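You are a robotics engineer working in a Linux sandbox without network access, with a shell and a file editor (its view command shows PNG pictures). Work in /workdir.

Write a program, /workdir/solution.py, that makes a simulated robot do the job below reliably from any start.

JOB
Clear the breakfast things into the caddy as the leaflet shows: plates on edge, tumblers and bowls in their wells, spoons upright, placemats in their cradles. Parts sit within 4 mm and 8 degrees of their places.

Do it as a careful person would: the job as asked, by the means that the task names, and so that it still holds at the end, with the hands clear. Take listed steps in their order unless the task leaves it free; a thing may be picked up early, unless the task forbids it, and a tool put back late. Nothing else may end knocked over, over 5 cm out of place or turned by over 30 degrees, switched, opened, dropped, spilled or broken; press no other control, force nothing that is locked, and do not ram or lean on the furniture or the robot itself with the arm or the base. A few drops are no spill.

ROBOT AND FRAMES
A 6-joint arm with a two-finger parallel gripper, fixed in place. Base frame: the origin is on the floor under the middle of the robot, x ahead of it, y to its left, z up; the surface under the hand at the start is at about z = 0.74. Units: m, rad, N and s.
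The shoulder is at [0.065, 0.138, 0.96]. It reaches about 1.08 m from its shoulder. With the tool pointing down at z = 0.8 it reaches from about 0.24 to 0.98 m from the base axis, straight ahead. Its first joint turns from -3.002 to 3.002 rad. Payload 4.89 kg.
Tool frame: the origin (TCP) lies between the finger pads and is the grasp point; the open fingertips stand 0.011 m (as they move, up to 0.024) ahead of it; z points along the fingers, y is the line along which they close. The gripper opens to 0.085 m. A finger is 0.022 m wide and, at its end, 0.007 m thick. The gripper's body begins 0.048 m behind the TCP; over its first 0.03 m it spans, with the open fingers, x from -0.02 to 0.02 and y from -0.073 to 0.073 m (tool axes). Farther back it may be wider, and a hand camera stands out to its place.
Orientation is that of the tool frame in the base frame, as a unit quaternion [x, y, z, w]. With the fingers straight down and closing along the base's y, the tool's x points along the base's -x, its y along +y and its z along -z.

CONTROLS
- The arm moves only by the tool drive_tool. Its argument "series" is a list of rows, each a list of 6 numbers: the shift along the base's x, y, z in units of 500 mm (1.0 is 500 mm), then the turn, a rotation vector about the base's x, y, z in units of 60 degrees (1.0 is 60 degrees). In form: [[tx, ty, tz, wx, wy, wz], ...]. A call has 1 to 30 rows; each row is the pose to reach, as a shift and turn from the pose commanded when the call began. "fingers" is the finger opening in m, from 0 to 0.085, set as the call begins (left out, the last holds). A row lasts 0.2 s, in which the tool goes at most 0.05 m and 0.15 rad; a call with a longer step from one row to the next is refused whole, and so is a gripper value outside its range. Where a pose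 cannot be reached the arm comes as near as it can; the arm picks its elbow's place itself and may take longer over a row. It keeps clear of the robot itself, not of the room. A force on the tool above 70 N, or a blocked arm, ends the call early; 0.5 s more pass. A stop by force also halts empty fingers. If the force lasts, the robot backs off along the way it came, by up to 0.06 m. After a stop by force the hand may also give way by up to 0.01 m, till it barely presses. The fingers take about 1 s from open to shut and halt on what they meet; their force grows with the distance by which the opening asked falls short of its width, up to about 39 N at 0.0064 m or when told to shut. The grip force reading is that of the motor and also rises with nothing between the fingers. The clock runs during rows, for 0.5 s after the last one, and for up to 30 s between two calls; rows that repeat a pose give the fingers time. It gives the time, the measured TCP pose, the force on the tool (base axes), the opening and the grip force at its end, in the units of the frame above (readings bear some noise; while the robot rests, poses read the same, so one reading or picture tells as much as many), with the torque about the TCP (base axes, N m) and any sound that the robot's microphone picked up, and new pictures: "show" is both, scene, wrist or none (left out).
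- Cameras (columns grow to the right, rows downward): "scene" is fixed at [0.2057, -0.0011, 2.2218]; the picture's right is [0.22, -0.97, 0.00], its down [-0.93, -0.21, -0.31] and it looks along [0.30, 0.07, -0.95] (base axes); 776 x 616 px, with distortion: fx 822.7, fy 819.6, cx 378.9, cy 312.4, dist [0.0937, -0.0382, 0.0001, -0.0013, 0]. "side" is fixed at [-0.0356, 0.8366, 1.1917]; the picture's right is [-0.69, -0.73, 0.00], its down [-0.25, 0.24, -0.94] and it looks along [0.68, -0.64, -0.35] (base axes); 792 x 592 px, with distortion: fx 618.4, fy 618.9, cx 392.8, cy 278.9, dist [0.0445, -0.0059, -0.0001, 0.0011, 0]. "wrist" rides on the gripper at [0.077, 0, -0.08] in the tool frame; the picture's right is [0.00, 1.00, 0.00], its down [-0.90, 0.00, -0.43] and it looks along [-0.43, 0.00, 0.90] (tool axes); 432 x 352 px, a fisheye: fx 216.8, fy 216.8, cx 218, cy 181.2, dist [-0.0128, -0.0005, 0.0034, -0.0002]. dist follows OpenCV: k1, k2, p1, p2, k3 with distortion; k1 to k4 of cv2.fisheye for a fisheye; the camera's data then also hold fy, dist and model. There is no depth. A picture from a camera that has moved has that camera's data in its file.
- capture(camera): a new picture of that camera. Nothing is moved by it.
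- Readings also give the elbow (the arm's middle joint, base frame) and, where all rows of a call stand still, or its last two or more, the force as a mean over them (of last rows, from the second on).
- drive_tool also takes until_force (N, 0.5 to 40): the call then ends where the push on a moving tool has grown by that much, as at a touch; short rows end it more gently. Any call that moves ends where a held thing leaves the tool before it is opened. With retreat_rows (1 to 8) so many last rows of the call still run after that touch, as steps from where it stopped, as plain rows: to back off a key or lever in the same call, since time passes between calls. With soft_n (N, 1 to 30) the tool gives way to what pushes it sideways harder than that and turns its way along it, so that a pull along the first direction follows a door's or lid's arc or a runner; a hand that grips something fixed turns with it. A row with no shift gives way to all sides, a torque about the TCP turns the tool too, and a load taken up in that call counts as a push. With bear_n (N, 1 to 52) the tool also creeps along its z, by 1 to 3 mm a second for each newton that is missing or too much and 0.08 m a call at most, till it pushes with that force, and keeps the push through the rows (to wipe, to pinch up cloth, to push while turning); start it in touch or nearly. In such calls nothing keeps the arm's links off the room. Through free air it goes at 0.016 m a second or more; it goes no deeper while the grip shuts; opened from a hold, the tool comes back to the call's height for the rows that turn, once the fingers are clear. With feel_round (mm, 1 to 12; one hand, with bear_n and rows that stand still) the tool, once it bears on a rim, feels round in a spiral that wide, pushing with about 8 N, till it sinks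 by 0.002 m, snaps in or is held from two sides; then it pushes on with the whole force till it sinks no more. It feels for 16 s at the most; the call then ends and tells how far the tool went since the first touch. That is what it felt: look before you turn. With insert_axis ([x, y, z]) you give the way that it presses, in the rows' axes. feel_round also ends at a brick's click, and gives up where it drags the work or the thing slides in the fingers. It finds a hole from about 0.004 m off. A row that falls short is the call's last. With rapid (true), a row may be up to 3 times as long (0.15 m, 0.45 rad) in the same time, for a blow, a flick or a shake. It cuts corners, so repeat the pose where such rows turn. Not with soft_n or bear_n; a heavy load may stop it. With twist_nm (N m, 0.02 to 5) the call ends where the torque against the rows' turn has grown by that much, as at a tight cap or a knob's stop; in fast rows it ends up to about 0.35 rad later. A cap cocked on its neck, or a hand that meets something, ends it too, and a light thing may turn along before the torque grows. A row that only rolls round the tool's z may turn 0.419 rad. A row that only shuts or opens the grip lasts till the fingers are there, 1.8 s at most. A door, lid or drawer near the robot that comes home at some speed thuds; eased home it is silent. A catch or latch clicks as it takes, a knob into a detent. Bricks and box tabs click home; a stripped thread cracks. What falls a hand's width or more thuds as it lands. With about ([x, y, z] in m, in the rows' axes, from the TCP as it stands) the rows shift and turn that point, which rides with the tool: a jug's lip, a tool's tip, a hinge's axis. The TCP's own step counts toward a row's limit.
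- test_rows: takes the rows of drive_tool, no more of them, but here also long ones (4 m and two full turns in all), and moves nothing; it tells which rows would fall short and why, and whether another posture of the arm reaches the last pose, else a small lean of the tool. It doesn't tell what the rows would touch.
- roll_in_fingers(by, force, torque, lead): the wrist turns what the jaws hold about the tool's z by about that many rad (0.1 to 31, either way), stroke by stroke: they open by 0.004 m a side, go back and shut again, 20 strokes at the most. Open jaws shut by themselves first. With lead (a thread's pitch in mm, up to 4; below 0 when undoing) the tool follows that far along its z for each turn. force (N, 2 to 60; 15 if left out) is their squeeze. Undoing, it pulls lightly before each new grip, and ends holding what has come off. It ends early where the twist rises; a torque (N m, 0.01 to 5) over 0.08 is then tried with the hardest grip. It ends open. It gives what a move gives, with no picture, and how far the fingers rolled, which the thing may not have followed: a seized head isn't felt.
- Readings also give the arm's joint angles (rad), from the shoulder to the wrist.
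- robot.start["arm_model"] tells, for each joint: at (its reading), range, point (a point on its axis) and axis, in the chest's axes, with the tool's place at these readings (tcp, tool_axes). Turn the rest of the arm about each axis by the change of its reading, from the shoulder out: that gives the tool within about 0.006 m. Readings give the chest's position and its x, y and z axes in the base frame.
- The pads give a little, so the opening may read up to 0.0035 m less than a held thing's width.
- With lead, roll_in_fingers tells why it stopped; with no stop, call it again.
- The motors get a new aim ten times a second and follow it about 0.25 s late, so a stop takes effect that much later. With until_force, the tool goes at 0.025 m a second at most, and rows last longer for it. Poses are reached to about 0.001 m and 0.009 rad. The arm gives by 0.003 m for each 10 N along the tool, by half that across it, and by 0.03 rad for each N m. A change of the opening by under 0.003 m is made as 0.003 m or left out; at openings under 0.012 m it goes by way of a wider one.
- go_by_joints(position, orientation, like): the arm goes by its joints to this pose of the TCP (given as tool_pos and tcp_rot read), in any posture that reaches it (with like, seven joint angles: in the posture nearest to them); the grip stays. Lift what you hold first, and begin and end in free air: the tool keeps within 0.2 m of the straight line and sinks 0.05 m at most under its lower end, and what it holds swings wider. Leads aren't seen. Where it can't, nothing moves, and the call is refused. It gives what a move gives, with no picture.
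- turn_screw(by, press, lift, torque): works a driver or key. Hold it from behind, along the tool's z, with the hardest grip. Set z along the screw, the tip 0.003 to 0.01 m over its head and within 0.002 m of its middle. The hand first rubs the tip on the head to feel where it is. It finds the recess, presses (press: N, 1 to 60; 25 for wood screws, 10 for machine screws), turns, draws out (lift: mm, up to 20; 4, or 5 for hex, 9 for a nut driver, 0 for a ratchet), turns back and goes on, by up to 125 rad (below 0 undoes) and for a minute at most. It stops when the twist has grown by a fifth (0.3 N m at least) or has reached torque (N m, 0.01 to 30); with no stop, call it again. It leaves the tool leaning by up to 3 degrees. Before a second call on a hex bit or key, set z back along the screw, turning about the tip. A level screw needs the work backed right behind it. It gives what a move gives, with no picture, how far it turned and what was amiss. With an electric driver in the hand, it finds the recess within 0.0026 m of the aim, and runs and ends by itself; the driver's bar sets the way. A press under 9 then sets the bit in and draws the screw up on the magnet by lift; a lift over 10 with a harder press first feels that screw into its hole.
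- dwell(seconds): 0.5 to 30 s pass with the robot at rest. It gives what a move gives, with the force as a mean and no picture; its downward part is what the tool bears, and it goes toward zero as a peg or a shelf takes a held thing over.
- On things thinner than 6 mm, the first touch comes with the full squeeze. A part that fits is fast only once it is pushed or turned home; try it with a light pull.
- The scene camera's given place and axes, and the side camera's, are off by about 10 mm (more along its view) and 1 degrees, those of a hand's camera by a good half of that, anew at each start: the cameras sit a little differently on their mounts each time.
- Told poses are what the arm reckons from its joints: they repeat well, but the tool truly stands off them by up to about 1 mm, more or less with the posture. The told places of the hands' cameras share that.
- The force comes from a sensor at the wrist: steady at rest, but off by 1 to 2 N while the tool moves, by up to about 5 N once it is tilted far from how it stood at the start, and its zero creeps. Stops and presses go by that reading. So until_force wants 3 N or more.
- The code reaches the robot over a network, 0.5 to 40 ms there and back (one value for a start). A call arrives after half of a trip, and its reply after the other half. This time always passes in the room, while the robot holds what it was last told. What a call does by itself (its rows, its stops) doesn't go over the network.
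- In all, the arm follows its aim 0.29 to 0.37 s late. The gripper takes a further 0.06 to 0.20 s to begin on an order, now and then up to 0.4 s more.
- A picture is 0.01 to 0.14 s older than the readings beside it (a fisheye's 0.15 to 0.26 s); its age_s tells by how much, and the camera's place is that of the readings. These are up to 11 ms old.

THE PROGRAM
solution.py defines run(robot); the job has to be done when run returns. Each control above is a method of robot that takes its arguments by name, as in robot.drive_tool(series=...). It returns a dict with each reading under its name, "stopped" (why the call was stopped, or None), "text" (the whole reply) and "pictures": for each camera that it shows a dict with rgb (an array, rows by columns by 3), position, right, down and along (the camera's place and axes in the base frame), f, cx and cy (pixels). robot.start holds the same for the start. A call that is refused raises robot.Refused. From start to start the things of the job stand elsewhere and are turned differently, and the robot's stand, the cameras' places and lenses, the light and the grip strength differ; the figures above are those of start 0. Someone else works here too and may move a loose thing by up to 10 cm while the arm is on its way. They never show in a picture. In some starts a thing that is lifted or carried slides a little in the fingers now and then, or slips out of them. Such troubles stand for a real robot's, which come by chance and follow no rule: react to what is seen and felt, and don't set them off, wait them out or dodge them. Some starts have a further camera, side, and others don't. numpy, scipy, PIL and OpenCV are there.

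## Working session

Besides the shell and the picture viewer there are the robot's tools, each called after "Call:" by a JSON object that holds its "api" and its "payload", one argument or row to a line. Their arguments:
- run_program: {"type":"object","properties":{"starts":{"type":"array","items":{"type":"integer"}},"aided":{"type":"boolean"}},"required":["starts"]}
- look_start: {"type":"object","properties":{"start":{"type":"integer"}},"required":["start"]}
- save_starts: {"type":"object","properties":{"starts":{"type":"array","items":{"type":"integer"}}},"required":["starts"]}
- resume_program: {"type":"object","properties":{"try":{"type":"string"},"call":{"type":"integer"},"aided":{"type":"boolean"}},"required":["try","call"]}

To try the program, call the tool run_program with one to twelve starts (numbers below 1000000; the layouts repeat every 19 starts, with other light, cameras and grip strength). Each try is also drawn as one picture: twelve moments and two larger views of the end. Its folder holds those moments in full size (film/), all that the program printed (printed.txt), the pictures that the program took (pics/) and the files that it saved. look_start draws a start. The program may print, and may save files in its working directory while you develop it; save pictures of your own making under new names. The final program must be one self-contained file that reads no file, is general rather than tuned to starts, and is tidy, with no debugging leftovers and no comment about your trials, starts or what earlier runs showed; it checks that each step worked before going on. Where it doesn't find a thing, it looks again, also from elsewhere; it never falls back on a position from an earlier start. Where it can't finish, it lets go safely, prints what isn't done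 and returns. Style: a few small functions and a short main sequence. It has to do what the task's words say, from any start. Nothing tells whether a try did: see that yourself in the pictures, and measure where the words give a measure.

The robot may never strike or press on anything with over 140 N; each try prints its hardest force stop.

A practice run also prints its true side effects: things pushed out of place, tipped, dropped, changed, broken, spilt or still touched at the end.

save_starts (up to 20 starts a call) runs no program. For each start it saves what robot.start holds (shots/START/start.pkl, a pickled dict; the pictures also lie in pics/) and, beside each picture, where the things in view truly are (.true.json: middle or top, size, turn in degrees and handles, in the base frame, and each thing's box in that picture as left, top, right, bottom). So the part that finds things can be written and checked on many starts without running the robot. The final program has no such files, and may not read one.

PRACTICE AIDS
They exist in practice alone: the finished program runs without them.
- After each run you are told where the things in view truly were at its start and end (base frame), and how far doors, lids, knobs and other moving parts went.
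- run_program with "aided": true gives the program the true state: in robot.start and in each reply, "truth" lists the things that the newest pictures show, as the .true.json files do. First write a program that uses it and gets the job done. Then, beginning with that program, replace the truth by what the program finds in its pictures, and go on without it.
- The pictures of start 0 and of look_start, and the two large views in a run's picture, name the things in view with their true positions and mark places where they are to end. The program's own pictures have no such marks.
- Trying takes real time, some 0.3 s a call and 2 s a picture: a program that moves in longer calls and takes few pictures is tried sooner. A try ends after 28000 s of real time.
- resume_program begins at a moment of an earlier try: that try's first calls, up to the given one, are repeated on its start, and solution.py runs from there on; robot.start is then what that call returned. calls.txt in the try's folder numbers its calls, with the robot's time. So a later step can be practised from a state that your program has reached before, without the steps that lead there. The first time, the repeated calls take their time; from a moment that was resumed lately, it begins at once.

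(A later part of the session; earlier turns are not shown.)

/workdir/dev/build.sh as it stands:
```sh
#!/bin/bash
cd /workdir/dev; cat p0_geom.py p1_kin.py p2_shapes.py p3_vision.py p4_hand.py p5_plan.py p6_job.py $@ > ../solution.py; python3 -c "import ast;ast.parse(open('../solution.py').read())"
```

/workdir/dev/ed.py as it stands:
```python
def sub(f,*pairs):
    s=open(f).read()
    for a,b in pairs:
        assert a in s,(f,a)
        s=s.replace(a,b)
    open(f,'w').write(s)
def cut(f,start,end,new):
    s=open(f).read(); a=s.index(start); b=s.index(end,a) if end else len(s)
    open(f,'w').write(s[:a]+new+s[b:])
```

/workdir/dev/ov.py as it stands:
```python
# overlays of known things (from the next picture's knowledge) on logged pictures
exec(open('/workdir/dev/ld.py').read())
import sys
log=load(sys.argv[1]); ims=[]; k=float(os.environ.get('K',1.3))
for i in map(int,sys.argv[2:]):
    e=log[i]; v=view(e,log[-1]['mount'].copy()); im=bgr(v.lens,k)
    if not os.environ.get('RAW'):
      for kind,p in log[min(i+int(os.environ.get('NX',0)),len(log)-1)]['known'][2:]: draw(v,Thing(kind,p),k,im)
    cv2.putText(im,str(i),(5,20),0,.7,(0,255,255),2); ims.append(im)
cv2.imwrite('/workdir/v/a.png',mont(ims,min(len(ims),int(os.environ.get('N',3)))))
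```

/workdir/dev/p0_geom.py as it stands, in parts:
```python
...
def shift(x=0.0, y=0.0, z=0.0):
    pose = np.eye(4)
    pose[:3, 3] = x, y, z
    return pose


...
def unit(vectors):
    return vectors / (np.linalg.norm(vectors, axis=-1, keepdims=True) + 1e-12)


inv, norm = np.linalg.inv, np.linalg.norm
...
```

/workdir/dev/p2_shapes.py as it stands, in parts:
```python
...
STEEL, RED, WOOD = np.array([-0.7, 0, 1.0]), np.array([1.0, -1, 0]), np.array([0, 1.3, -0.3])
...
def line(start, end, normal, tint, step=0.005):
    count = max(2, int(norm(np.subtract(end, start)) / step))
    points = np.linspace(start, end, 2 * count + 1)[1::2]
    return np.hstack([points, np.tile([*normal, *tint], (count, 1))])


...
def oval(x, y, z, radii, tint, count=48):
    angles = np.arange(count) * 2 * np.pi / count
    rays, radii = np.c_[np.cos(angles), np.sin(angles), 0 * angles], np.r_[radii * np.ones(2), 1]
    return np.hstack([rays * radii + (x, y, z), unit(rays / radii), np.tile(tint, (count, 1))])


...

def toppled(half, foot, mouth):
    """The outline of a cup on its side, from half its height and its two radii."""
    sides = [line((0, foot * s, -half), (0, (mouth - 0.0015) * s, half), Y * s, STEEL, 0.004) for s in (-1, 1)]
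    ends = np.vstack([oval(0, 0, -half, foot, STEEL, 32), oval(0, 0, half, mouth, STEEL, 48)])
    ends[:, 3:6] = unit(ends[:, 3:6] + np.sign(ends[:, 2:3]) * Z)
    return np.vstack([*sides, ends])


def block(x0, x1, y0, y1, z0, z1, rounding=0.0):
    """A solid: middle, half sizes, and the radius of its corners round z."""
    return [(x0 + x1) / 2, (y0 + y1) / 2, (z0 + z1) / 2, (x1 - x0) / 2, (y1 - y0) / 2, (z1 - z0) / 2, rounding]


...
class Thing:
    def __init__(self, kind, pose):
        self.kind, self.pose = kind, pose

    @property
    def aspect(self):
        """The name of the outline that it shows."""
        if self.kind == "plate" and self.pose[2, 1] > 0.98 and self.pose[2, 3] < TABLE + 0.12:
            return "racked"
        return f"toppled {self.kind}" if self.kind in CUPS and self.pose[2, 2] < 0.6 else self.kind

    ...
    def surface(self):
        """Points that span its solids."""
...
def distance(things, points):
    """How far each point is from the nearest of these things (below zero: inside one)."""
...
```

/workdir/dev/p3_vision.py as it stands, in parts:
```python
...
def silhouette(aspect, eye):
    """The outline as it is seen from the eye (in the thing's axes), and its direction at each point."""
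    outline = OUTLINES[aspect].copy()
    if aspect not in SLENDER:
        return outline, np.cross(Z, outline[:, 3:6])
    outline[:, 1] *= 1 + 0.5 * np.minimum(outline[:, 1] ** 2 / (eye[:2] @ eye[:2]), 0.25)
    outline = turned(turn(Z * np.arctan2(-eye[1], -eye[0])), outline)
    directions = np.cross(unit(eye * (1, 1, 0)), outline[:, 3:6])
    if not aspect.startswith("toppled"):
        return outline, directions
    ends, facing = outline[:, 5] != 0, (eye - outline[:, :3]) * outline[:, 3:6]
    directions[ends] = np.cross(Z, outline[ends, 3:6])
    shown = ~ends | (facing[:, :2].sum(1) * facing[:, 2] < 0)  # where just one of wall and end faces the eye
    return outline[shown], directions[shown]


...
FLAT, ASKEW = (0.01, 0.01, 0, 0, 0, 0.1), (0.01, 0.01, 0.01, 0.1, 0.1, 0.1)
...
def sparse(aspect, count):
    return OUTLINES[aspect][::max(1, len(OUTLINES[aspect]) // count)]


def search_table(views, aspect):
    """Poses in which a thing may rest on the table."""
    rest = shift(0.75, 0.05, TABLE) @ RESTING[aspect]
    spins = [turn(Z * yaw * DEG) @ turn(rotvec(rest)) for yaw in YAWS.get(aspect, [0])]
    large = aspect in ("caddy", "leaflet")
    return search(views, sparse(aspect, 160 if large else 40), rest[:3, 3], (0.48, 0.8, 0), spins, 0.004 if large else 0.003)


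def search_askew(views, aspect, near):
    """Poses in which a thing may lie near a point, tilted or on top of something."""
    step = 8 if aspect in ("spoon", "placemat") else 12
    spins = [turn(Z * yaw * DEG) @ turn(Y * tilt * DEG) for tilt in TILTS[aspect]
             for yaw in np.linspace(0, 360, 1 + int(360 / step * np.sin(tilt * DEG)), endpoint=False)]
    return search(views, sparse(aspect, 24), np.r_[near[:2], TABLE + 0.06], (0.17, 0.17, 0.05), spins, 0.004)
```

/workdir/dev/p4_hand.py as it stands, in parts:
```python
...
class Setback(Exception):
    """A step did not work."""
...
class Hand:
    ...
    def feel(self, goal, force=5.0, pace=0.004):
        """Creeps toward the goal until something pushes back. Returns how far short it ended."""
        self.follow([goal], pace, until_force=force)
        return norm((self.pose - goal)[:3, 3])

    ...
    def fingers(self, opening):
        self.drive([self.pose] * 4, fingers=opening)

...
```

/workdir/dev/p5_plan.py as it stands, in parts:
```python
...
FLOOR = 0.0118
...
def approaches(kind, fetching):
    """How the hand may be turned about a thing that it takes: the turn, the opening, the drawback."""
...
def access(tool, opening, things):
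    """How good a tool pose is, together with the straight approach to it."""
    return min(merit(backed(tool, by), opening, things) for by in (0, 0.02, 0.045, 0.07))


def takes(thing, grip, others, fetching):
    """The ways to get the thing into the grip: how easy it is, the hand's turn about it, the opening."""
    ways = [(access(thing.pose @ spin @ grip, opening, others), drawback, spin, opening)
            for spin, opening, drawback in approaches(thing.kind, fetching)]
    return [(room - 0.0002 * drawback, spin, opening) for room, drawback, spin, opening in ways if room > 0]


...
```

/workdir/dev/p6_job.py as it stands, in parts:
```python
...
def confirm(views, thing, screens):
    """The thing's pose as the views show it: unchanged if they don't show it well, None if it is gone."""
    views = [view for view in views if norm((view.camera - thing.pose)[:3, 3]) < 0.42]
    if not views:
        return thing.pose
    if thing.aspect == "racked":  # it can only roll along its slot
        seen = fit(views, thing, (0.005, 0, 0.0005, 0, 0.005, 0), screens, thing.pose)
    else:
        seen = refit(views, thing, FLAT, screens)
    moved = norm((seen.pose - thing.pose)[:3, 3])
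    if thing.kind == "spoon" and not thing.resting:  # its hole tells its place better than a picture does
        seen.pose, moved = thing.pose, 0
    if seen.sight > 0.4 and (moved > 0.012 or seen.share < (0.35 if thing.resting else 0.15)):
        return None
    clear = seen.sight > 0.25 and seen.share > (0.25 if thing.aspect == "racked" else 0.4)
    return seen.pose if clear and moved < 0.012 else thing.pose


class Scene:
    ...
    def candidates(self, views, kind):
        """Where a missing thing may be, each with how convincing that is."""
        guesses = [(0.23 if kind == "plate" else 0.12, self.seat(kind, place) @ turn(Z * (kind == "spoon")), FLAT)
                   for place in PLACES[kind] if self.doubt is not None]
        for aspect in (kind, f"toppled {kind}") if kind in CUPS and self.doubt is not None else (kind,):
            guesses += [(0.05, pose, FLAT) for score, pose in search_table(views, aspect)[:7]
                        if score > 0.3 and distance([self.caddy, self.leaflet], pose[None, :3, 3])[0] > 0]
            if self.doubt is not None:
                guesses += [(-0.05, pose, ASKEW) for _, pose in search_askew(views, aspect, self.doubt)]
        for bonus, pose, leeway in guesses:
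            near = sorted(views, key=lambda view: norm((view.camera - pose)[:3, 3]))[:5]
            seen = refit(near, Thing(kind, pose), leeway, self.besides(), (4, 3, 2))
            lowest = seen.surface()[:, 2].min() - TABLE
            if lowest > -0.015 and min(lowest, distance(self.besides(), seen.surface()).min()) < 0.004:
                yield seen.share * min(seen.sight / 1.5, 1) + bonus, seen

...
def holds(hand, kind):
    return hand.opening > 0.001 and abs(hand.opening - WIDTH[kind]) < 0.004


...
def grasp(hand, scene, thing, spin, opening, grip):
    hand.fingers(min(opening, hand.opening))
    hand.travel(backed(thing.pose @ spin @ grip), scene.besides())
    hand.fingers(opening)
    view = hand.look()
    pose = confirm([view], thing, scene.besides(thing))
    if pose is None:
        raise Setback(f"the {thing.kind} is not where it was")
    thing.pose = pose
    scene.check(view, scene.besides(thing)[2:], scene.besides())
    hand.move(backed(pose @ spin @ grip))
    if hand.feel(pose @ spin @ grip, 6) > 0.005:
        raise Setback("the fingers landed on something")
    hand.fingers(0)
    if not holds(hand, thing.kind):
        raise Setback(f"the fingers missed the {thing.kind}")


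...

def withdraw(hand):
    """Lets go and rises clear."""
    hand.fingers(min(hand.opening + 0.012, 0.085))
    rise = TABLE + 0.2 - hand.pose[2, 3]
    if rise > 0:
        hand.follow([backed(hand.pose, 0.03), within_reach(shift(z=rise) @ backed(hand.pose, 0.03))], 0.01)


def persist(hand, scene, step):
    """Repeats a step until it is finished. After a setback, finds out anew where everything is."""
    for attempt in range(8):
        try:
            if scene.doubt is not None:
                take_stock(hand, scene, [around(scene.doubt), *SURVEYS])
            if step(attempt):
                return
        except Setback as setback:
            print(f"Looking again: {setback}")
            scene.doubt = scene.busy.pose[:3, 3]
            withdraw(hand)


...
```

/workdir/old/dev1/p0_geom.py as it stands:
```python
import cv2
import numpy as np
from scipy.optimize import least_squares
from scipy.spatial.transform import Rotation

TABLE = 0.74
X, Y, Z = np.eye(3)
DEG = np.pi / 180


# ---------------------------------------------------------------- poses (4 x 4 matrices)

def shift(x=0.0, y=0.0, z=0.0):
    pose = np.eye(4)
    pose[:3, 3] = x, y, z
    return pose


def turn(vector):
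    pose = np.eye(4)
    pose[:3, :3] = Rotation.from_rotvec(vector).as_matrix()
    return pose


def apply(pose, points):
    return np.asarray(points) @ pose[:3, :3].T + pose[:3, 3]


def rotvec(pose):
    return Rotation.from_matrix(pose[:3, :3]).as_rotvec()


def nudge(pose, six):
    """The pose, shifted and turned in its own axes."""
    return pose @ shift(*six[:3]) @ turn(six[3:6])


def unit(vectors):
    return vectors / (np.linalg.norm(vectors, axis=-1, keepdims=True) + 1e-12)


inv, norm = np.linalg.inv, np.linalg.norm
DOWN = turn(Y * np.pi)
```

View /workdir/v/a.png

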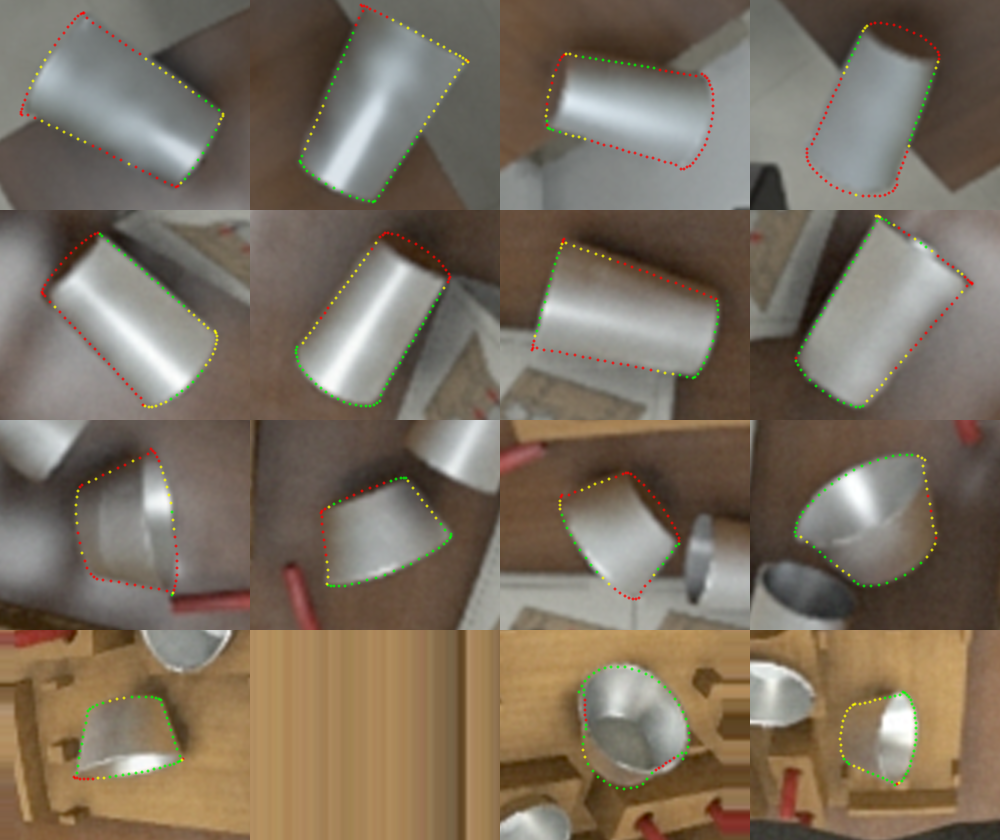

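```bash
cd /workdir/dev; awk '/pic 167 /,/pic 176 /' ../runs/014_start45/trace.txt | grep -v "fit update\|cand" | cut -c1-170; sed -n '664,678p' ../runs/014_start45/calls.txt | tr '\n' ';'; RAW=1 K=.9 N=3 python3 ov.py 014_start45 172 173 174
```

```text
    [pic 167 call 644 tour]
    [pic 168 call 646 tour]
    [pic 169 call 648 tour]
    [pic 170 call 650 tour]
    [pic 171 call 652 tour]
== placemat from [ 0.509 -0.152  0.758] to [0.52  0.182 0.769] opening 0.055  t=1414 cpu=204
    [pic 172 call 657 grasp]
  fit grasp placemat n1 share 0.76 sight 0.88 moved [ 0.3  1.7 -0. ] 0.1deg err [ 0.4 -0.6 -0.5]
    [pic 173 call 662 check_grip]
  fit check_grip placemat n1 share 0.59 sight 0.62 moved [ 0.1 -0.3  0.6] 0.3deg err [ 0.1 -0.3 -0.7]
    [pic 174 call 665 check_grip]
  fit check_grip placemat n1 share 0.06 sight 0.63 moved [-0.2 -2.6 -3.1] 0.0deg err [0.7 1.3 1. ]
    [call 667] stopped in row 3: the force on the tool changed by as much as was aske F=[0.7, -0.6, 0.6] w=0.0344
  feel short 40.7 deliver
    [call 671] stopped in row 3: the force on the tool changed by as much as was aske F=[0.6, 1.7, 1.6] w=0.0348
  feel short 42.2 transfer
Looking again: the placemat did not go in
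    [pic 175 call 677 tour]
    [pic 176 call 679 tour]
664 1455.5 s drive_tool;665 1455.5 s capture;666 1456.6 s drive_tool;667 1457.8 s drive_tool;668 1458.8 s drive_tool;669 1460.3 s drive_tool;670 1466.2 s drive_tool;671 1467.3 s drive_tool;672 1469.2 s drive_tool;673 1473.3 s drive_tool;674 1475.4 s drive_tool;675 1482.2 s drive_tool;676 1485.8 s drive_tool;677 1485.9 s capture;678 1489.3 s drive_tool;
```

View /workdir/v/a.png

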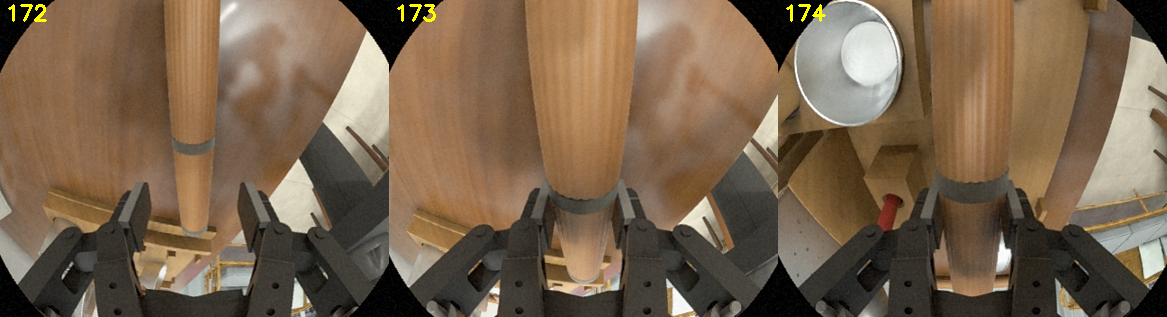

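```bash
cd /workdir/dev; python3 - <<'E'
exec(open('ed.py').read())
cut('p2_shapes.py','def toppled(','def block(','''def toppled(half, foot, mouth):
    """The outline of a cup on its side, from half its height and its two radii: the two sides,
    the rim, and the upper half of the foot, whose underside only mirrors the table."""
    sides = [line((0, foot * s, -half), (0, (mouth - 0.0015) * s, half), Y * s, STEEL, 0.004) for s in (-1, 1)]
    base, rim = oval(0, 0, -half, foot, STEEL, 32)[10:23], oval(0, 0, half, mouth, STEEL, 48)
    base[:, 3:6], rim[:, 3:6] = unit(0.2 * base[:, 3:6] - Z), unit(rim[:, 3:6] + Z)
    return np.vstack([*sides, base, rim])


''')
sub('p2_shapes.py',('        self.kind, self.pose = kind, pose\n','        self.kind, self.pose = kind, pose\n        self.failed = []  # tool poses in which the fingers did not get hold of it\n'))
sub('p3_vision.py',('''    shown = ~ends | (facing[:, :2].sum(1) * facing[:, 2] < 0)  # where just one of wall and end faces the eye
    return outline[shown], directions[shown]''','''    hidden = (outline[:, 5] > 0) & (facing[:, :2].sum(1) * facing[:, 2] > 0)  # the rim, inside the silhouette
    return outline[~hidden], directions[~hidden]'''),
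('sparse(aspect, 24), np.r_','sparse(aspect, 36 if aspect.startswith("toppled") else 24), np.r_'))
sub('p5_plan.py',('''    ways = [(access(thing.pose @ spin @ grip, opening, others), drawback, spin, opening)
            for spin, opening, drawback in approaches(thing.kind, fetching)]
''','''    ways = [(access(thing.pose @ spin @ grip, opening, others), drawback, spin, opening)
            for spin, opening, drawback in approaches(thing.kind, fetching)
            if not any(alike(thing.pose @ spin @ grip, pose) for pose in thing.failed)]
'''),('def takes(','''def alike(a, b):
    """Whether two tool poses make much the same grasp."""
    return norm((a - b)[:3, 3]) < 0.02 and a[:3, 2] @ b[:3, 2] > 0.985 and abs(a[:3, 1] @ b[:3, 1]) > 0.9


def takes('''))
sub('p6_job.py',('''    if hand.feel(pose @ spin @ grip, 6) > 0.005:
        raise Setback("the fingers landed on something")
    hand.fingers(0)
    if not holds(hand, thing.kind):
        raise Setback(f"the fingers missed the {thing.kind}")
''','''    landed = hand.feel(pose @ spin @ grip, 6) > 0.005
    hand.fingers(opening if landed else 0)
    if landed or not holds(hand, thing.kind):
        thing.failed = thing.failed[-2:] + [pose @ spin @ grip]
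        raise Setback(f"the fingers did not get hold of the {thing.kind}")
'''),
('''    if seen.sight > 0.4 and (moved > 0.012 or seen.share < (0.35 if thing.resting else 0.15)):
        return None
    clear = seen.sight > 0.25 and seen.share > (0.25 if thing.aspect == "racked" else 0.4)
''','''    faint = thing.aspect != thing.kind  # steel that stands on edge mirrors the wood
    if seen.sight > 0.4 and (moved > 0.012 or seen.share < (0.35 if thing.resting and not faint else 0.15)):
        return None
    clear = seen.sight > 0.25 and seen.share > (0.25 if faint else 0.4)
'''),
('''            guesses += [(0.05, pose, FLAT) for score, pose in search_table(views, aspect)[:7]
                        if score > 0.3 and distance([self.caddy, self.leaflet], pose[None, :3, 3])[0] > 0]
            if self.doubt is not None:
                guesses += [(-0.05, pose, ASKEW) for _, pose in search_askew(views, aspect, self.doubt)]
''','''            bonus = 0.05 if aspect == kind else 0.1
            for score, pose in search_table(views, aspect)[:7]:
                if distance([self.caddy], Thing(kind, pose).surface()).min() < -0.004:
                    guesses.append((bonus - 0.1, shift(z=FLOOR) @ pose, ASKEW))
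                elif score > 0.25 and distance([self.leaflet], pose[None, :3, 3])[0] > 0:
                    guesses.append((bonus, pose, FLAT))
            if self.doubt is not None:
                guesses += [(bonus - 0.1, pose, ASKEW) for _, pose in search_askew(views, aspect, self.doubt)]
'''),
('''    for attempt in range(8):
        try:''','''    setbacks = []
    for attempt in range(9):
        try:'''),
('''            withdraw(hand)


def run''','''            withdraw(hand)
            setbacks.append(str(setback))
            if setbacks.count(str(setback)) > 3:
                return


def run'''))
E
export OMP_NUM_THREADS=1; python3 t15.py 0 > /tmp/a.txt 2>&1 & python3 t15.py 1 >/tmp/b.txt 2>&1; wait; cat /tmp/a.txt /tmp/b.txt
```

```text
013_start24 48 bowl [ 0.65  -0.159  0.77 ] 73 | good ['0.68 t73 e1', '0.54 t71 e2'] bad ['0.47 t2 e230', '0.40 t0 e471', '0.36 t3 e232']
014_start45 103 bowl [0.513 0.188 0.781] 73 | good ['0.76 t72 e1'] bad ['0.51 t73 e8', '0.42 t90 e13', '0.40 t12 e118']
014_start39 102 bowl [0.526 0.135 0.787] 36 | good ['0.83 t35 e2'] bad ['0.40 t58 e145', '0.38 t0 e29', '0.33 t58 e133']
014_start40 20 tumbler [ 0.887 -0.015  0.766] 86 | good ['0.68 t86 e2', '0.59 t86 e3'] bad ['0.35 t0 e150', '0.33 t86 e117', '0.31 t0 e537']
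014_start39 26 tumbler [0.528 0.622 0.765] 87 | good ['0.49 t86 e2'] bad ['0.54 t0 e349', '0.50 t86 e407', '0.32 t113 e12']
014_start27 33 tumbler [0.813 0.14  0.766] 86 | good ['0.95 t86 e1', '0.86 t86 e2'] bad ['0.42 t86 e363', '0.42 t86 e526', '0.39 t86 e35']
014_start45 34 bowl [0.514 0.192 0.782] 73 | good ['0.61 t72 e1', '0.61 t72 e1'] bad ['0.44 t73 e18', '0.38 t60 e174', '0.36 t14 e172']
014_start40 90 bowl [ 0.838 -0.094  0.77 ] 73 | good ['0.65 t73 e1', '0.54 t72 e2'] bad ['0.49 t73 e15', '0.40 t73 e76', '0.39 t73 e14']
014_start39 108 bowl [ 0.65  -0.029  0.782] 42 | good ['0.83 t40 e2'] bad ['0.53 t0 e13', '0.46 t73 e13', '0.43 t73 e15']
014_start39 20 tumbler [0.541 0.588 0.766] 86 | good ['0.70 t86 e1', '0.63 t86 e3'] bad ['0.49 t0 e316', '0.35 t0 e487', '0.32 t86 e359']
013_start21 29 tumbler [ 0.867 -0.04   0.766] 86 | good ['0.83 t86 e1', '0.73 t87 e1'] bad ['0.47 t0 e351', '0.43 t86 e34', '0.34 t86 e152']
```

```bash
cd /workdir; ls; ls dev; wc -l dev/p*.py; cat dev/build.sh; cat dev/drop.py; cat dev/harness.py
```

```text
dev
old
pics
runs
shots
solution.py
start0
v
base.py
build.sh
dr.py
drop.py
e1.py
e2.py
e3.py
ed.py
ev.py
fitm.py
harness.py
he14.npy
ld.py
m1.py
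m2.py
m3.py
m4.py
ov.py
p0_geom.py
p1_kin.py
p2_shapes.py
p3_vision.py
p4_hand.py
p5_plan.py
p6_job.py
pl.py
sh.py
slip.py
sm.py
t1.py
t10.py
t11.py
t12.py
t13.py
t14.py
t15.py
t16.py
t2.py
t3.py
t4.py
t5.py
t6.py
t7.py
t8.py
t9.py
t9b.py
vis.py
   47 dev/p0_geom.py
   66 dev/p1_kin.py
  147 dev/p2_shapes.py
  169 dev/p3_vision.py
  141 dev/p4_hand.py
  134 dev/p5_plan.py
  339 dev/p6_job.py
   21 dev/pl.py
 1064 total
#!/bin/bash
cd /workdir/dev; cat p0_geom.py p1_kin.py p2_shapes.py p3_vision.py p4_hand.py p5_plan.py p6_job.py $@ > ../solution.py; python3 -c "import ast;ast.parse(open('../solution.py').read())"
_DROP=('tumbler','bowl','placemat'); _TIMES=2; _ABOVE=0.02


# ======== development harness
import pickle as _pk, traceback as _tb, time as _tm, sys as _sys
_run = run
_DROP = globals().get('_DROP')
_S = dict(n=0, hand=None, scene=None, tag='', loaded=0)
_KIND={'clearing caddy':'caddy','breakfast plate':'plate','steel curry bowl':'bowl','steel tumbler':'tumbler','breakfast spoon':'spoon','rolled placemat':'placemat','leaflet':'leaflet'}
class _Proxy:
    def __init__(s, robot): s._r = robot; s.start = robot.start; s.Refused = robot.Refused; s.log = []; s.n = 0; s.last = robot.start; s.truth = []
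    def __getattr__(s, name):
        f = getattr(s._r, name)
        def call(**k):
            s.n += 1
            r = f(**k)
            if name == 'capture':
                sc = _S['scene']; s.truth = r.get('truth') or []
                s.log.append(dict(n=s.n, pic=r['pictures'][k['camera']], tool_pos=s.last['tool_pos'], tcp_rot=s.last['tcp_rot'], width=s.last['width'], truth=r.get('truth'), mount=_S['hand'].mount.copy(),
                    known=[(t.kind, t.pose.copy()) for t in sc.besides()] if sc else [], by=_sys._getframe(2).f_code.co_name))
                print('    [pic %d call %d %s]' % (len(s.log) - 1, s.n, s.log[-1]['by']))
            elif 'tool_pos' in r:
                s.last = r
                extra = [l[:70] for l in r['text'].split('\n') if l.split(':')[0] not in ('time_s', 'tool_pos', 'tcp_rot', 'force', 'mean force', 'wrist_torque', 'width', 'grasp_force', 'stops so far', 'joint angles', 'elbow', "joints allow a turn about the tool's z of", 'chest position', 'chest axes')]
                if extra: print('    [call %d] %s F=%s w=%s' % (s.n, ' | '.join(extra), r['force'], r['width']))
            return r
        return call
def _wrap(owner, name, after):
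    f = getattr(owner, name) if owner else globals()[name]
    def g(*a, **k):
        r = f(*a, **k); after(r, *a, **k); return r
    if owner: setattr(owner, name, g)
    else: globals()[name] = g
_wrap(Hand, '__init__', lambda r, s, *a: _S.update(hand=s))
_wrap(Scene, '__init__', lambda r, s, *a: _S.update(scene=s))
def _err(t):
    d = [np.array(u['centre']) - t.pose[:3, 3] for u in _S['p'].truth if _KIND[u['name']] == t.kind]
    if t.kind == 'caddy': d = [e * (1, 1, 0) for e in d]
    return (1000 * min(d, key=norm)).round(1) if d else ''
def _fitted(r, views, thing, *a, **k):
    by = _sys._getframe(2).f_code.co_name
    if by == '<genexpr>': return
    if by == 'candidates' or r.sight < 0.4 and by == 'confirm' and _sys._getframe(3).f_code.co_name == 'check': return
    if by == 'confirm': by = _sys._getframe(3).f_code.co_name
    print('  fit %s %s n%d share %.2f sight %.2f moved %s %.1fdeg err %s' % (by, r.kind, len(views), r.share, r.sight, (1000 * (r.pose - thing.pose)[:3, 3]).round(1), norm(rotvec(r.pose @ inv(thing.pose))) / DEG, _err(r)))
_wrap(None, 'fit', _fitted); _wrap(None, 'refit', _fitted)
_cand = Scene.candidates
def _cand2(s, views, kind):
    c = sorted(_cand(s, views, kind), key=lambda g: -g[0])
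    print('  cand', kind, ' '.join('%.2f(%.2f s%.1f %s t%d)' % (q, t.share, t.sight, t.pose[:3, 3].round(3), np.arccos(np.clip(t.pose[2, 2], -1, 1)) / DEG) for q, t in c[:5]))
    return c
Scene.candidates = _cand2
_wrap(Hand, 'feel', lambda r, s, *a, **k: print('  feel short %.1f' % (1000 * r), _sys._getframe(2).f_code.co_name) if r > .0015 else 0)
_tr = transfer
def transfer(hand, scene, thing, spin, opening, grip, goal):
    print('== %s from %s to %s opening %.3f  t=%.0f cpu=%.0f' % (thing.kind, thing.pose[:3, 3].round(3), goal[:3, 3].round(3), opening, _S['p'].last['time_s'], _tm.process_time()))
    _tr(hand, scene, thing, spin, opening, grip, goal)
    print('  misfit %.2f' % min(scene.misfit(thing, p) for p in PLACES[thing.kind]), (1000 * min((((thing.pose - scene.seat(thing.kind, p))[:3, 3] @ scene.caddy.pose[:3, :3]) for p in PLACES[thing.kind]), key=norm)).round(1))
_trav = Hand.travel
def _travel(s, goal, things, load=None):
    if load is not None and _DROP:
        _S['loaded'] += 1
        rng = np.random.default_rng(int(1e6 * abs(s.mount[0])) + _S['loaded'])
        if load.kind in _DROP and _S.get(load.kind, 0) < _TIMES and rng.random() < .7:
            path = route(s.pose, goal, s.opening, things, load, s.area)
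            ks = [k for k in range(2, 24) if apply(path[k], load.surface())[:, 2].min() > TABLE + _ABOVE]
            if len(ks) > 3:
                _S[load.kind] = _S.get(load.kind, 0) + 1
                k = int(rng.choice(ks))
                s.move(*path[:k], pace=0.02)
                print('  DROP', load.kind, 'at', k, apply(inv(_S['scene'].caddy.pose), (s.pose @ load.pose)[:3, 3]).round(3))
                s.follow([path[k]], 0.005, fingers=min(s.opening + .02, .085)); s.move(backed(s.pose, .03))
                raise Setback('test drop')
    _trav(s, goal, things, load)
Hand.travel = _travel
def run(robot):
    np.set_printoptions(suppress=True, linewidth=200)
    p = _S['p'] = _Proxy(robot)
    out = _sys.stdout; _sys.stdout = open('trace.txt', 'w', buffering=1)
    try: _run(p)
    except Exception: _tb.print_exc(file=_sys.stdout); print('CRASH', file=out)
    finally:
        print('END t=%.0f cpu=%.0f' % (p.last['time_s'], _tm.process_time()))
        _sys.stdout.close(); _sys.stdout = out
        for l in open('trace.txt'):
            if l.startswith(('Look', 'Not')): _S.setdefault('said', []).append(l[:90].strip())
        import collections; print(dict(collections.Counter(_S.get('said', []))))
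        _pk.dump(p.log, open('log.pkl', 'wb'))
```

```bash
cd /workdir/dev; cat p0_geom.py p1_kin.py p2_shapes.py
```

```text
from functools import cache
from itertools import islice, product

import cv2
import numpy as np
from scipy.spatial.transform import Rotation

TABLE = 0.74
X, Y, Z = np.eye(3)
DEG = np.pi / 180


# ---------------------------------------------------------------- poses (4 x 4 matrices)

def shift(x=0.0, y=0.0, z=0.0):
    pose = np.eye(4)
    pose[:3, 3] = x, y, z
    return pose


def turn(vector):
    pose = np.eye(4)
    pose[:3, :3] = Rotation.from_rotvec(vector).as_matrix()
    return pose


def apply(pose, points):
    return np.asarray(points) @ pose[:3, :3].T + pose[:3, 3]


def rotvec(pose):
    return Rotation.from_matrix(pose[:3, :3]).as_rotvec()


def nudge(pose, six):
    """The pose, shifted and turned in its own axes."""
    return pose @ shift(*six[:3]) @ turn(six[3:6])


def unit(vectors):
    return vectors / (np.linalg.norm(vectors, axis=-1, keepdims=True) + 1e-12)


inv, norm = np.linalg.inv, np.linalg.norm
DOWN = turn(Y * np.pi)


# ---------------------------------------------------------------- the arm's build

SHOULDER = np.array([0.06, 0.0, 0.96])
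UPPER_ARM, FOREARM, SIDE_STEP, WRIST_LINK, TOOL_LENGTH = 0.4246, 0.392, 0.134, 0.1, 0.242


def posture(tool):
    """For a tool pose: the angles (base, pitch, bend, roll) that orient it, the places of the
    arm's last housings, and how much reach is to spare (below zero: out of reach)."""
    wrist = tool[:3, 3] - TOOL_LENGTH * tool[:3, 2]
    x, y, _ = wrist - SHOULDER
    base = np.arctan2(y, x) - np.arcsin(SIDE_STEP / max(np.hypot(x, y), SIDE_STEP))
    local = turn(-Z * base) @ tool @ DOWN
    pitch, bend, roll = Rotation.from_matrix(local[:3, :3]).as_euler("YXZ")
    side = turn(Z * base)[:3, 1]
    link = (turn(Z * base) @ turn(Y * pitch))[:3, 0]
    forearm_end = wrist - WRIST_LINK * link - SIDE_STEP * side
    stretch = norm(forearm_end - SHOULDER)
    spare = min(UPPER_ARM + FOREARM - 0.012 - stretch, stretch - 0.17,
                0.3 * (2.95 - abs(roll)), 0.3 * (1.36 - abs(bend)), 0.3 * (1.75 - abs(pitch)))
    aim = (forearm_end - SHOULDER) / stretch
    lift = np.arccos(np.clip((UPPER_ARM ** 2 + stretch ** 2 - FOREARM ** 2) / (2 * UPPER_ARM * stretch), -1, 1))
    elbow = SHOULDER + UPPER_ARM * (aim * np.cos(lift) + np.cross(aim, side) * np.sin(lift))
    housings = [wrist, wrist - WRIST_LINK * link, *np.linspace(forearm_end, elbow, 5)[:3]]
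    return np.array([base, pitch, bend, roll]), housings, spare


def fingertips(opening):
    """How far the fingertips stand ahead of the TCP."""
    return np.sqrt(0.05715 ** 2 - (opening / 2 - 0.0052) ** 2) - 0.0325


def balls(tool, opening):
    """Balls (x, y, z, radius) that cover the fingers, the hand, its camera and the forearm."""
    tip, pad = fingertips(opening), opening / 2
    hand = [(0, 0, z, 0.045) for z in (-0.095, -0.13, -0.165)] + [(0.085, 0, -0.088, 0.026), (-0.04, 0, -0.1, 0.025)]
    for s in (-1, 1):
        hand += [(x, s * (pad + 0.002), tip - back, 0.005) for x in (-0.006, 0.006) for back in (0.005, 0.015)]
        hand += [(0, s * (pad + 0.004), tip - 0.028, 0.012), (0, s * (pad + 0.014), tip - 0.046, 0.017),
                 (0, s * (0.047 + 0.17 * pad), -0.045 - 0.5 * pad, 0.019), (0, s * (0.025 + 0.6 * pad), -0.035, 0.019)]
    hand = np.array(hand)
    return np.vstack([np.c_[apply(tool, hand[:, :3]), hand[:, 3]], np.c_[posture(tool)[1], np.full(5, 0.065)]])


def clearance(covers, things):
    """The least gap from a set of balls (or from each of many sets) to the things and the table.
    The fingers' small balls may go right down to the table."""
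    middles, radii = covers[..., :3], covers[..., 3]
    gaps = middles[..., 2] - TABLE
    gaps = np.where((radii > 0) & (radii < 0.018), radii + 20 * (gaps - radii + 0.0025), gaps)
    for thing in things:
        near = norm(middles - thing.pose[:3, 3], axis=-1) < SPAN[thing.kind] + radii + 0.03
        if near.any():
            gaps[near] = np.minimum(gaps[near], distance([thing], middles[near]))
    return (gaps - radii).min(-1)


def merit(tool, opening, things):
    """How good a tool pose is; below zero it is out of reach or touches something."""
    angles, _, spare = posture(tool)
    if spare < 0:
        return spare - 1
    gap = clearance(balls(tool, opening), things)
    return gap - 0.001 if gap < 0.001 else min(gap, 0.02) + 0.15 * min(spare, 0.04) + 0.0004 * (np.pi - abs(angles[3]))


# ---------------------------------------------------------------- the things' shapes
# A thing's origin is its middle and its z axis is its long or round axis. The caddy's origin is on
# the table, with x to the right and y to the back as in the leaflet's view from above.
# An outline is a table of rows: point, outward normal, tint. The tint weighs the logarithms
# of red, green and blue so that their sum is higher inside the outline than outside.

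STEEL, RED, WOOD = np.array([-0.7, 0, 1.0]), np.array([1.0, -1, 0]), np.array([0, 1.3, -0.3])
CANE, PAPER = np.array([1.5, 0, -0.5]), np.array([0, 0, 1.0])
LYING = turn(Y * 90 * DEG)


def line(start, end, normal, tint, step=0.005):
    count = max(2, int(norm(np.subtract(end, start)) / step))
    points = np.linspace(start, end, 2 * count + 1)[1::2]
    return np.hstack([points, np.tile([*normal, *tint], (count, 1))])


def oblong(x0, x1, y0, y1, z, tint, step=0.005):
    corners = [(x0, y0, z), (x1, y0, z), (x1, y1, z), (x0, y1, z), (x0, y0, z)]
    return np.vstack([line(a, b, n, tint, step) for a, b, n in zip(corners, corners[1:], (-Y, X, Y, -X))])


def oval(x, y, z, radii, tint, count=48):
    angles = np.arange(count) * 2 * np.pi / count
    rays, radii = np.c_[np.cos(angles), np.sin(angles), 0 * angles], np.r_[radii * np.ones(2), 1]
    return np.hstack([rays * radii + (x, y, z), unit(rays / radii), np.tile(tint, (count, 1))])


def turned(spin, *parts):
    """The parts of an outline, joined and turned."""
    rows = np.vstack(parts)
    return np.hstack([apply(spin, rows[:, :3]), apply(spin, rows[:, 3:6]), rows[:, 6:]])


def toppled(half, foot, mouth):
    """The outline of a cup on its side, from half its height and its two radii: the two sides,
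    the rim, and the upper half of the foot, whose underside only mirrors the table."""
    sides = [line((0, foot * s, -half), (0, (mouth - 0.0015) * s, half), Y * s, STEEL, 0.004) for s in (-1, 1)]
    base, rim = oval(0, 0, -half, foot, STEEL, 32)[10:23], oval(0, 0, half, mouth, STEEL, 48)
    base[:, 3:6], rim[:, 3:6] = unit(0.2 * base[:, 3:6] - Z), unit(rim[:, 3:6] + Z)
    return np.vstack([*sides, base, rim])


def block(x0, x1, y0, y1, z0, z1, rounding=0.0):
    """A solid: middle, half sizes, and the radius of its corners round z."""
    return [(x0 + x1) / 2, (y0 + y1) / 2, (z0 + z1) / 2, (x1 - x0) / 2, (y1 - y0) / 2, (z1 - z0) / 2, rounding]


def drum(radius, z0, z1):
    return block(-radius, radius, -radius, radius, z0, z1, radius)


WELLS_X, HOLES_X, HOLES_Y = (0.0575, 0.1363), (-0.1245, -0.0445), 0.0071
CADDY_BLOCKS = [(-0.18, 0.18, -0.132, 0.132, 0, 0.01), (0.015, 0.1792, -0.0256, 0.1305, 0, 0.034),
                (-0.15, -0.02, -0.0096, 0.0244, 0, 0.05), (-0.1565, -0.1455, -0.131, -0.028, 0, 0.034),
                (0.1458, 0.1568, -0.131, -0.028, 0, 0.034)]
CADDY_BLOCKS += [(x - 0.0097, x + 0.0097, *ys, 0, 0.03) for x in (-0.1, 0.1003)
                 for ys in ((-0.1312, -0.1256), (-0.0857, -0.0739), (-0.0337, -0.028))]
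RACK = (-0.18, 0.01, 0.0545, 0.126, 0, 0.088)

OUTLINES = {
    "caddy": np.vstack([oblong(*b[:4], b[5], WOOD) for b in CADDY_BLOCKS]
                       + [oval(x, y, 0.034, r, -WOOD) for x in WELLS_X for y, r in ((0.094, 0.0261), (0.016, 0.0342))]
                       + [oval(x, HOLES_Y, 0.05, 0.0074, -WOOD, 16) for x in HOLES_X]),
    "leaflet": np.vstack([line((-0.21, -0.095, 0), (0.21, -0.095, 0), -Y, PAPER, 0.01)]
                         + [line((0.21 * s, 0.6 * z - 0.11, z), (0.21 * s, 0.6 * z - 0.08, z), X * s, PAPER, 0.003)
                            for s in (-1, 1) for z in (0.02, 0.05, 0.085)]),
    "plate": oval(0, 0, 0.0095, 0.09, STEEL, 96),
    "racked": np.vstack([np.roll(oval(0, 0, 0.0095, 0.09, STEEL, 96), 5, 0)[:59],  # rim, and back edge of the wall
                         [[*row[:3], *-unit(row[3:6] + 2.5 * Z), *STEEL] for row in oval(0, 0, -0.01, 0.082, STEEL, 96)[8:41]]]),
    "tumbler": oval(0, 0, 0.042, 0.029, STEEL),
    "bowl": oval(0, 0, 0.0185, 0.037, STEEL),
    "spoon": turned(inv(LYING), oblong(-0.0725, 0.0115, -0.006, 0.006, 0, RED, 0.002),
                    oval(0.0515, 0, 0, (0.021, 0.0135), STEEL, 32)),
    "placemat": turned(inv(LYING), *[line((-0.125, 0.0175 * s, 0), (0.125, 0.0175 * s, 0), Y * s, CANE) for s in (-1, 1)],
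                       *[line((x * s, -0.007, 0.017), (x * s, 0.007, 0.017), X * s * side, -STEEL, 0.0015)
                         for s in (-1, 1) for x, side in ((0.0045, -1), (0.128, 1))]),
    "toppled tumbler": toppled(0.042, 0.0218, 0.029),
    "toppled bowl": toppled(0.0185, 0.025, 0.037),
}
CUPS = ("tumbler", "bowl")
SLENDER = ("spoon", "placemat", "toppled tumbler", "toppled bowl")
SOLIDS = {
    "caddy": [block(*b) for b in CADDY_BLOCKS + [RACK]],
    "leaflet": [block(-0.215, 0.215, -0.1 + 0.6 * z, 0.1, z, z + 0.03) for z in np.arange(0, 0.26, 0.03)],
    "plate": [drum(0.09, -0.01, 0.01)],
    "tumbler": [drum(0.029, -0.0425, 0.0425)],
    "bowl": [drum(0.037, -0.019, 0.019)],
    "spoon": [drum(0.006, -0.0725, 0.03), block(-0.004, 0.004, -0.0135, 0.0135, 0.03, 0.0725)],
    "placemat": [drum(0.0175, -0.14, 0.14)],
}
RESTING = {"caddy": shift(), "leaflet": shift(), "plate": shift(z=0.01), "tumbler": shift(z=0.0425),
           "bowl": shift(z=0.019), "spoon": shift(z=0.006) @ LYING, "placemat": shift(z=0.0175) @ LYING,
           "toppled tumbler": shift(z=0.0265) @ turn(Y * 86.5 * DEG), "toppled bowl": shift(z=0.03) @ turn(Y * 73 * DEG)}


class Thing:
    def __init__(self, kind, pose):
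        self.kind, self.pose = kind, pose
        self.failed = []  # tool poses in which the fingers did not get hold of it

    @property
    def aspect(self):
        """The name of the outline that it shows."""
        if self.kind == "plate" and self.pose[2, 1] > 0.98 and self.pose[2, 3] < TABLE + 0.12:
            return "racked"
        return f"toppled {self.kind}" if self.kind in CUPS and self.pose[2, 2] < 0.6 else self.kind

    @property
    def resting(self):
        """Whether it lies squarely on the table."""
        rest = shift(z=TABLE) @ RESTING.get(self.aspect, shift())
        return abs(self.pose[2, 3] - rest[2, 3]) < 0.003 and abs(np.arccos(0.9999 * self.pose[2, 2]) - np.arccos(rest[2, 2])) < 0.04

    def core(self):
        """Points along its axis, well inside it."""
        length = max(abs(solid[2]) + solid[5] for solid in SOLIDS[self.kind]) - 0.005
        return apply(self.pose, np.linspace(-length * Z, length * Z, 15))

    def surface(self):
        """Points that span its solids."""
        points = []
        for *middle, x, y, z, rounding in SOLIDS[self.kind]:
            ring = oval(0, 0, 0, x, Z, 4 + int(200 * x)) if rounding else oblong(-x, x, -y, y, 0, Z, 0.015)
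            points += [ring[:, :3] + middle + Z * level for level in np.linspace(-z, z, 2 + int(z / 0.015))]
        return apply(self.pose, np.vstack(points))


SPAN = {kind: norm(Thing(kind, shift()).surface(), axis=1).max() for kind in SOLIDS}


def distance(things, points):
    """How far each point is from the nearest of these things (below zero: inside one)."""
    nearest = np.full(points.shape[:-1], np.inf)
    for thing in things:
        local = np.moveaxis(apply(inv(thing.pose), points), -1, 0)
        for *middle, x, y, z, rounding in SOLIDS[thing.kind]:
            a, b, up = (np.abs(p - m) - half for p, m, half in zip(local, middle, (x - rounding, y - rounding, z)))
            nearest = np.minimum(nearest, corner(corner(a, b) - rounding, up))
    return nearest


def corner(a, b):
    """The signed distance from the quarter plane where a and b are both below zero."""
    return np.sqrt(np.maximum(a, 0) ** 2 + np.maximum(b, 0) ** 2) + np.minimum(np.maximum(a, b), 0)
```

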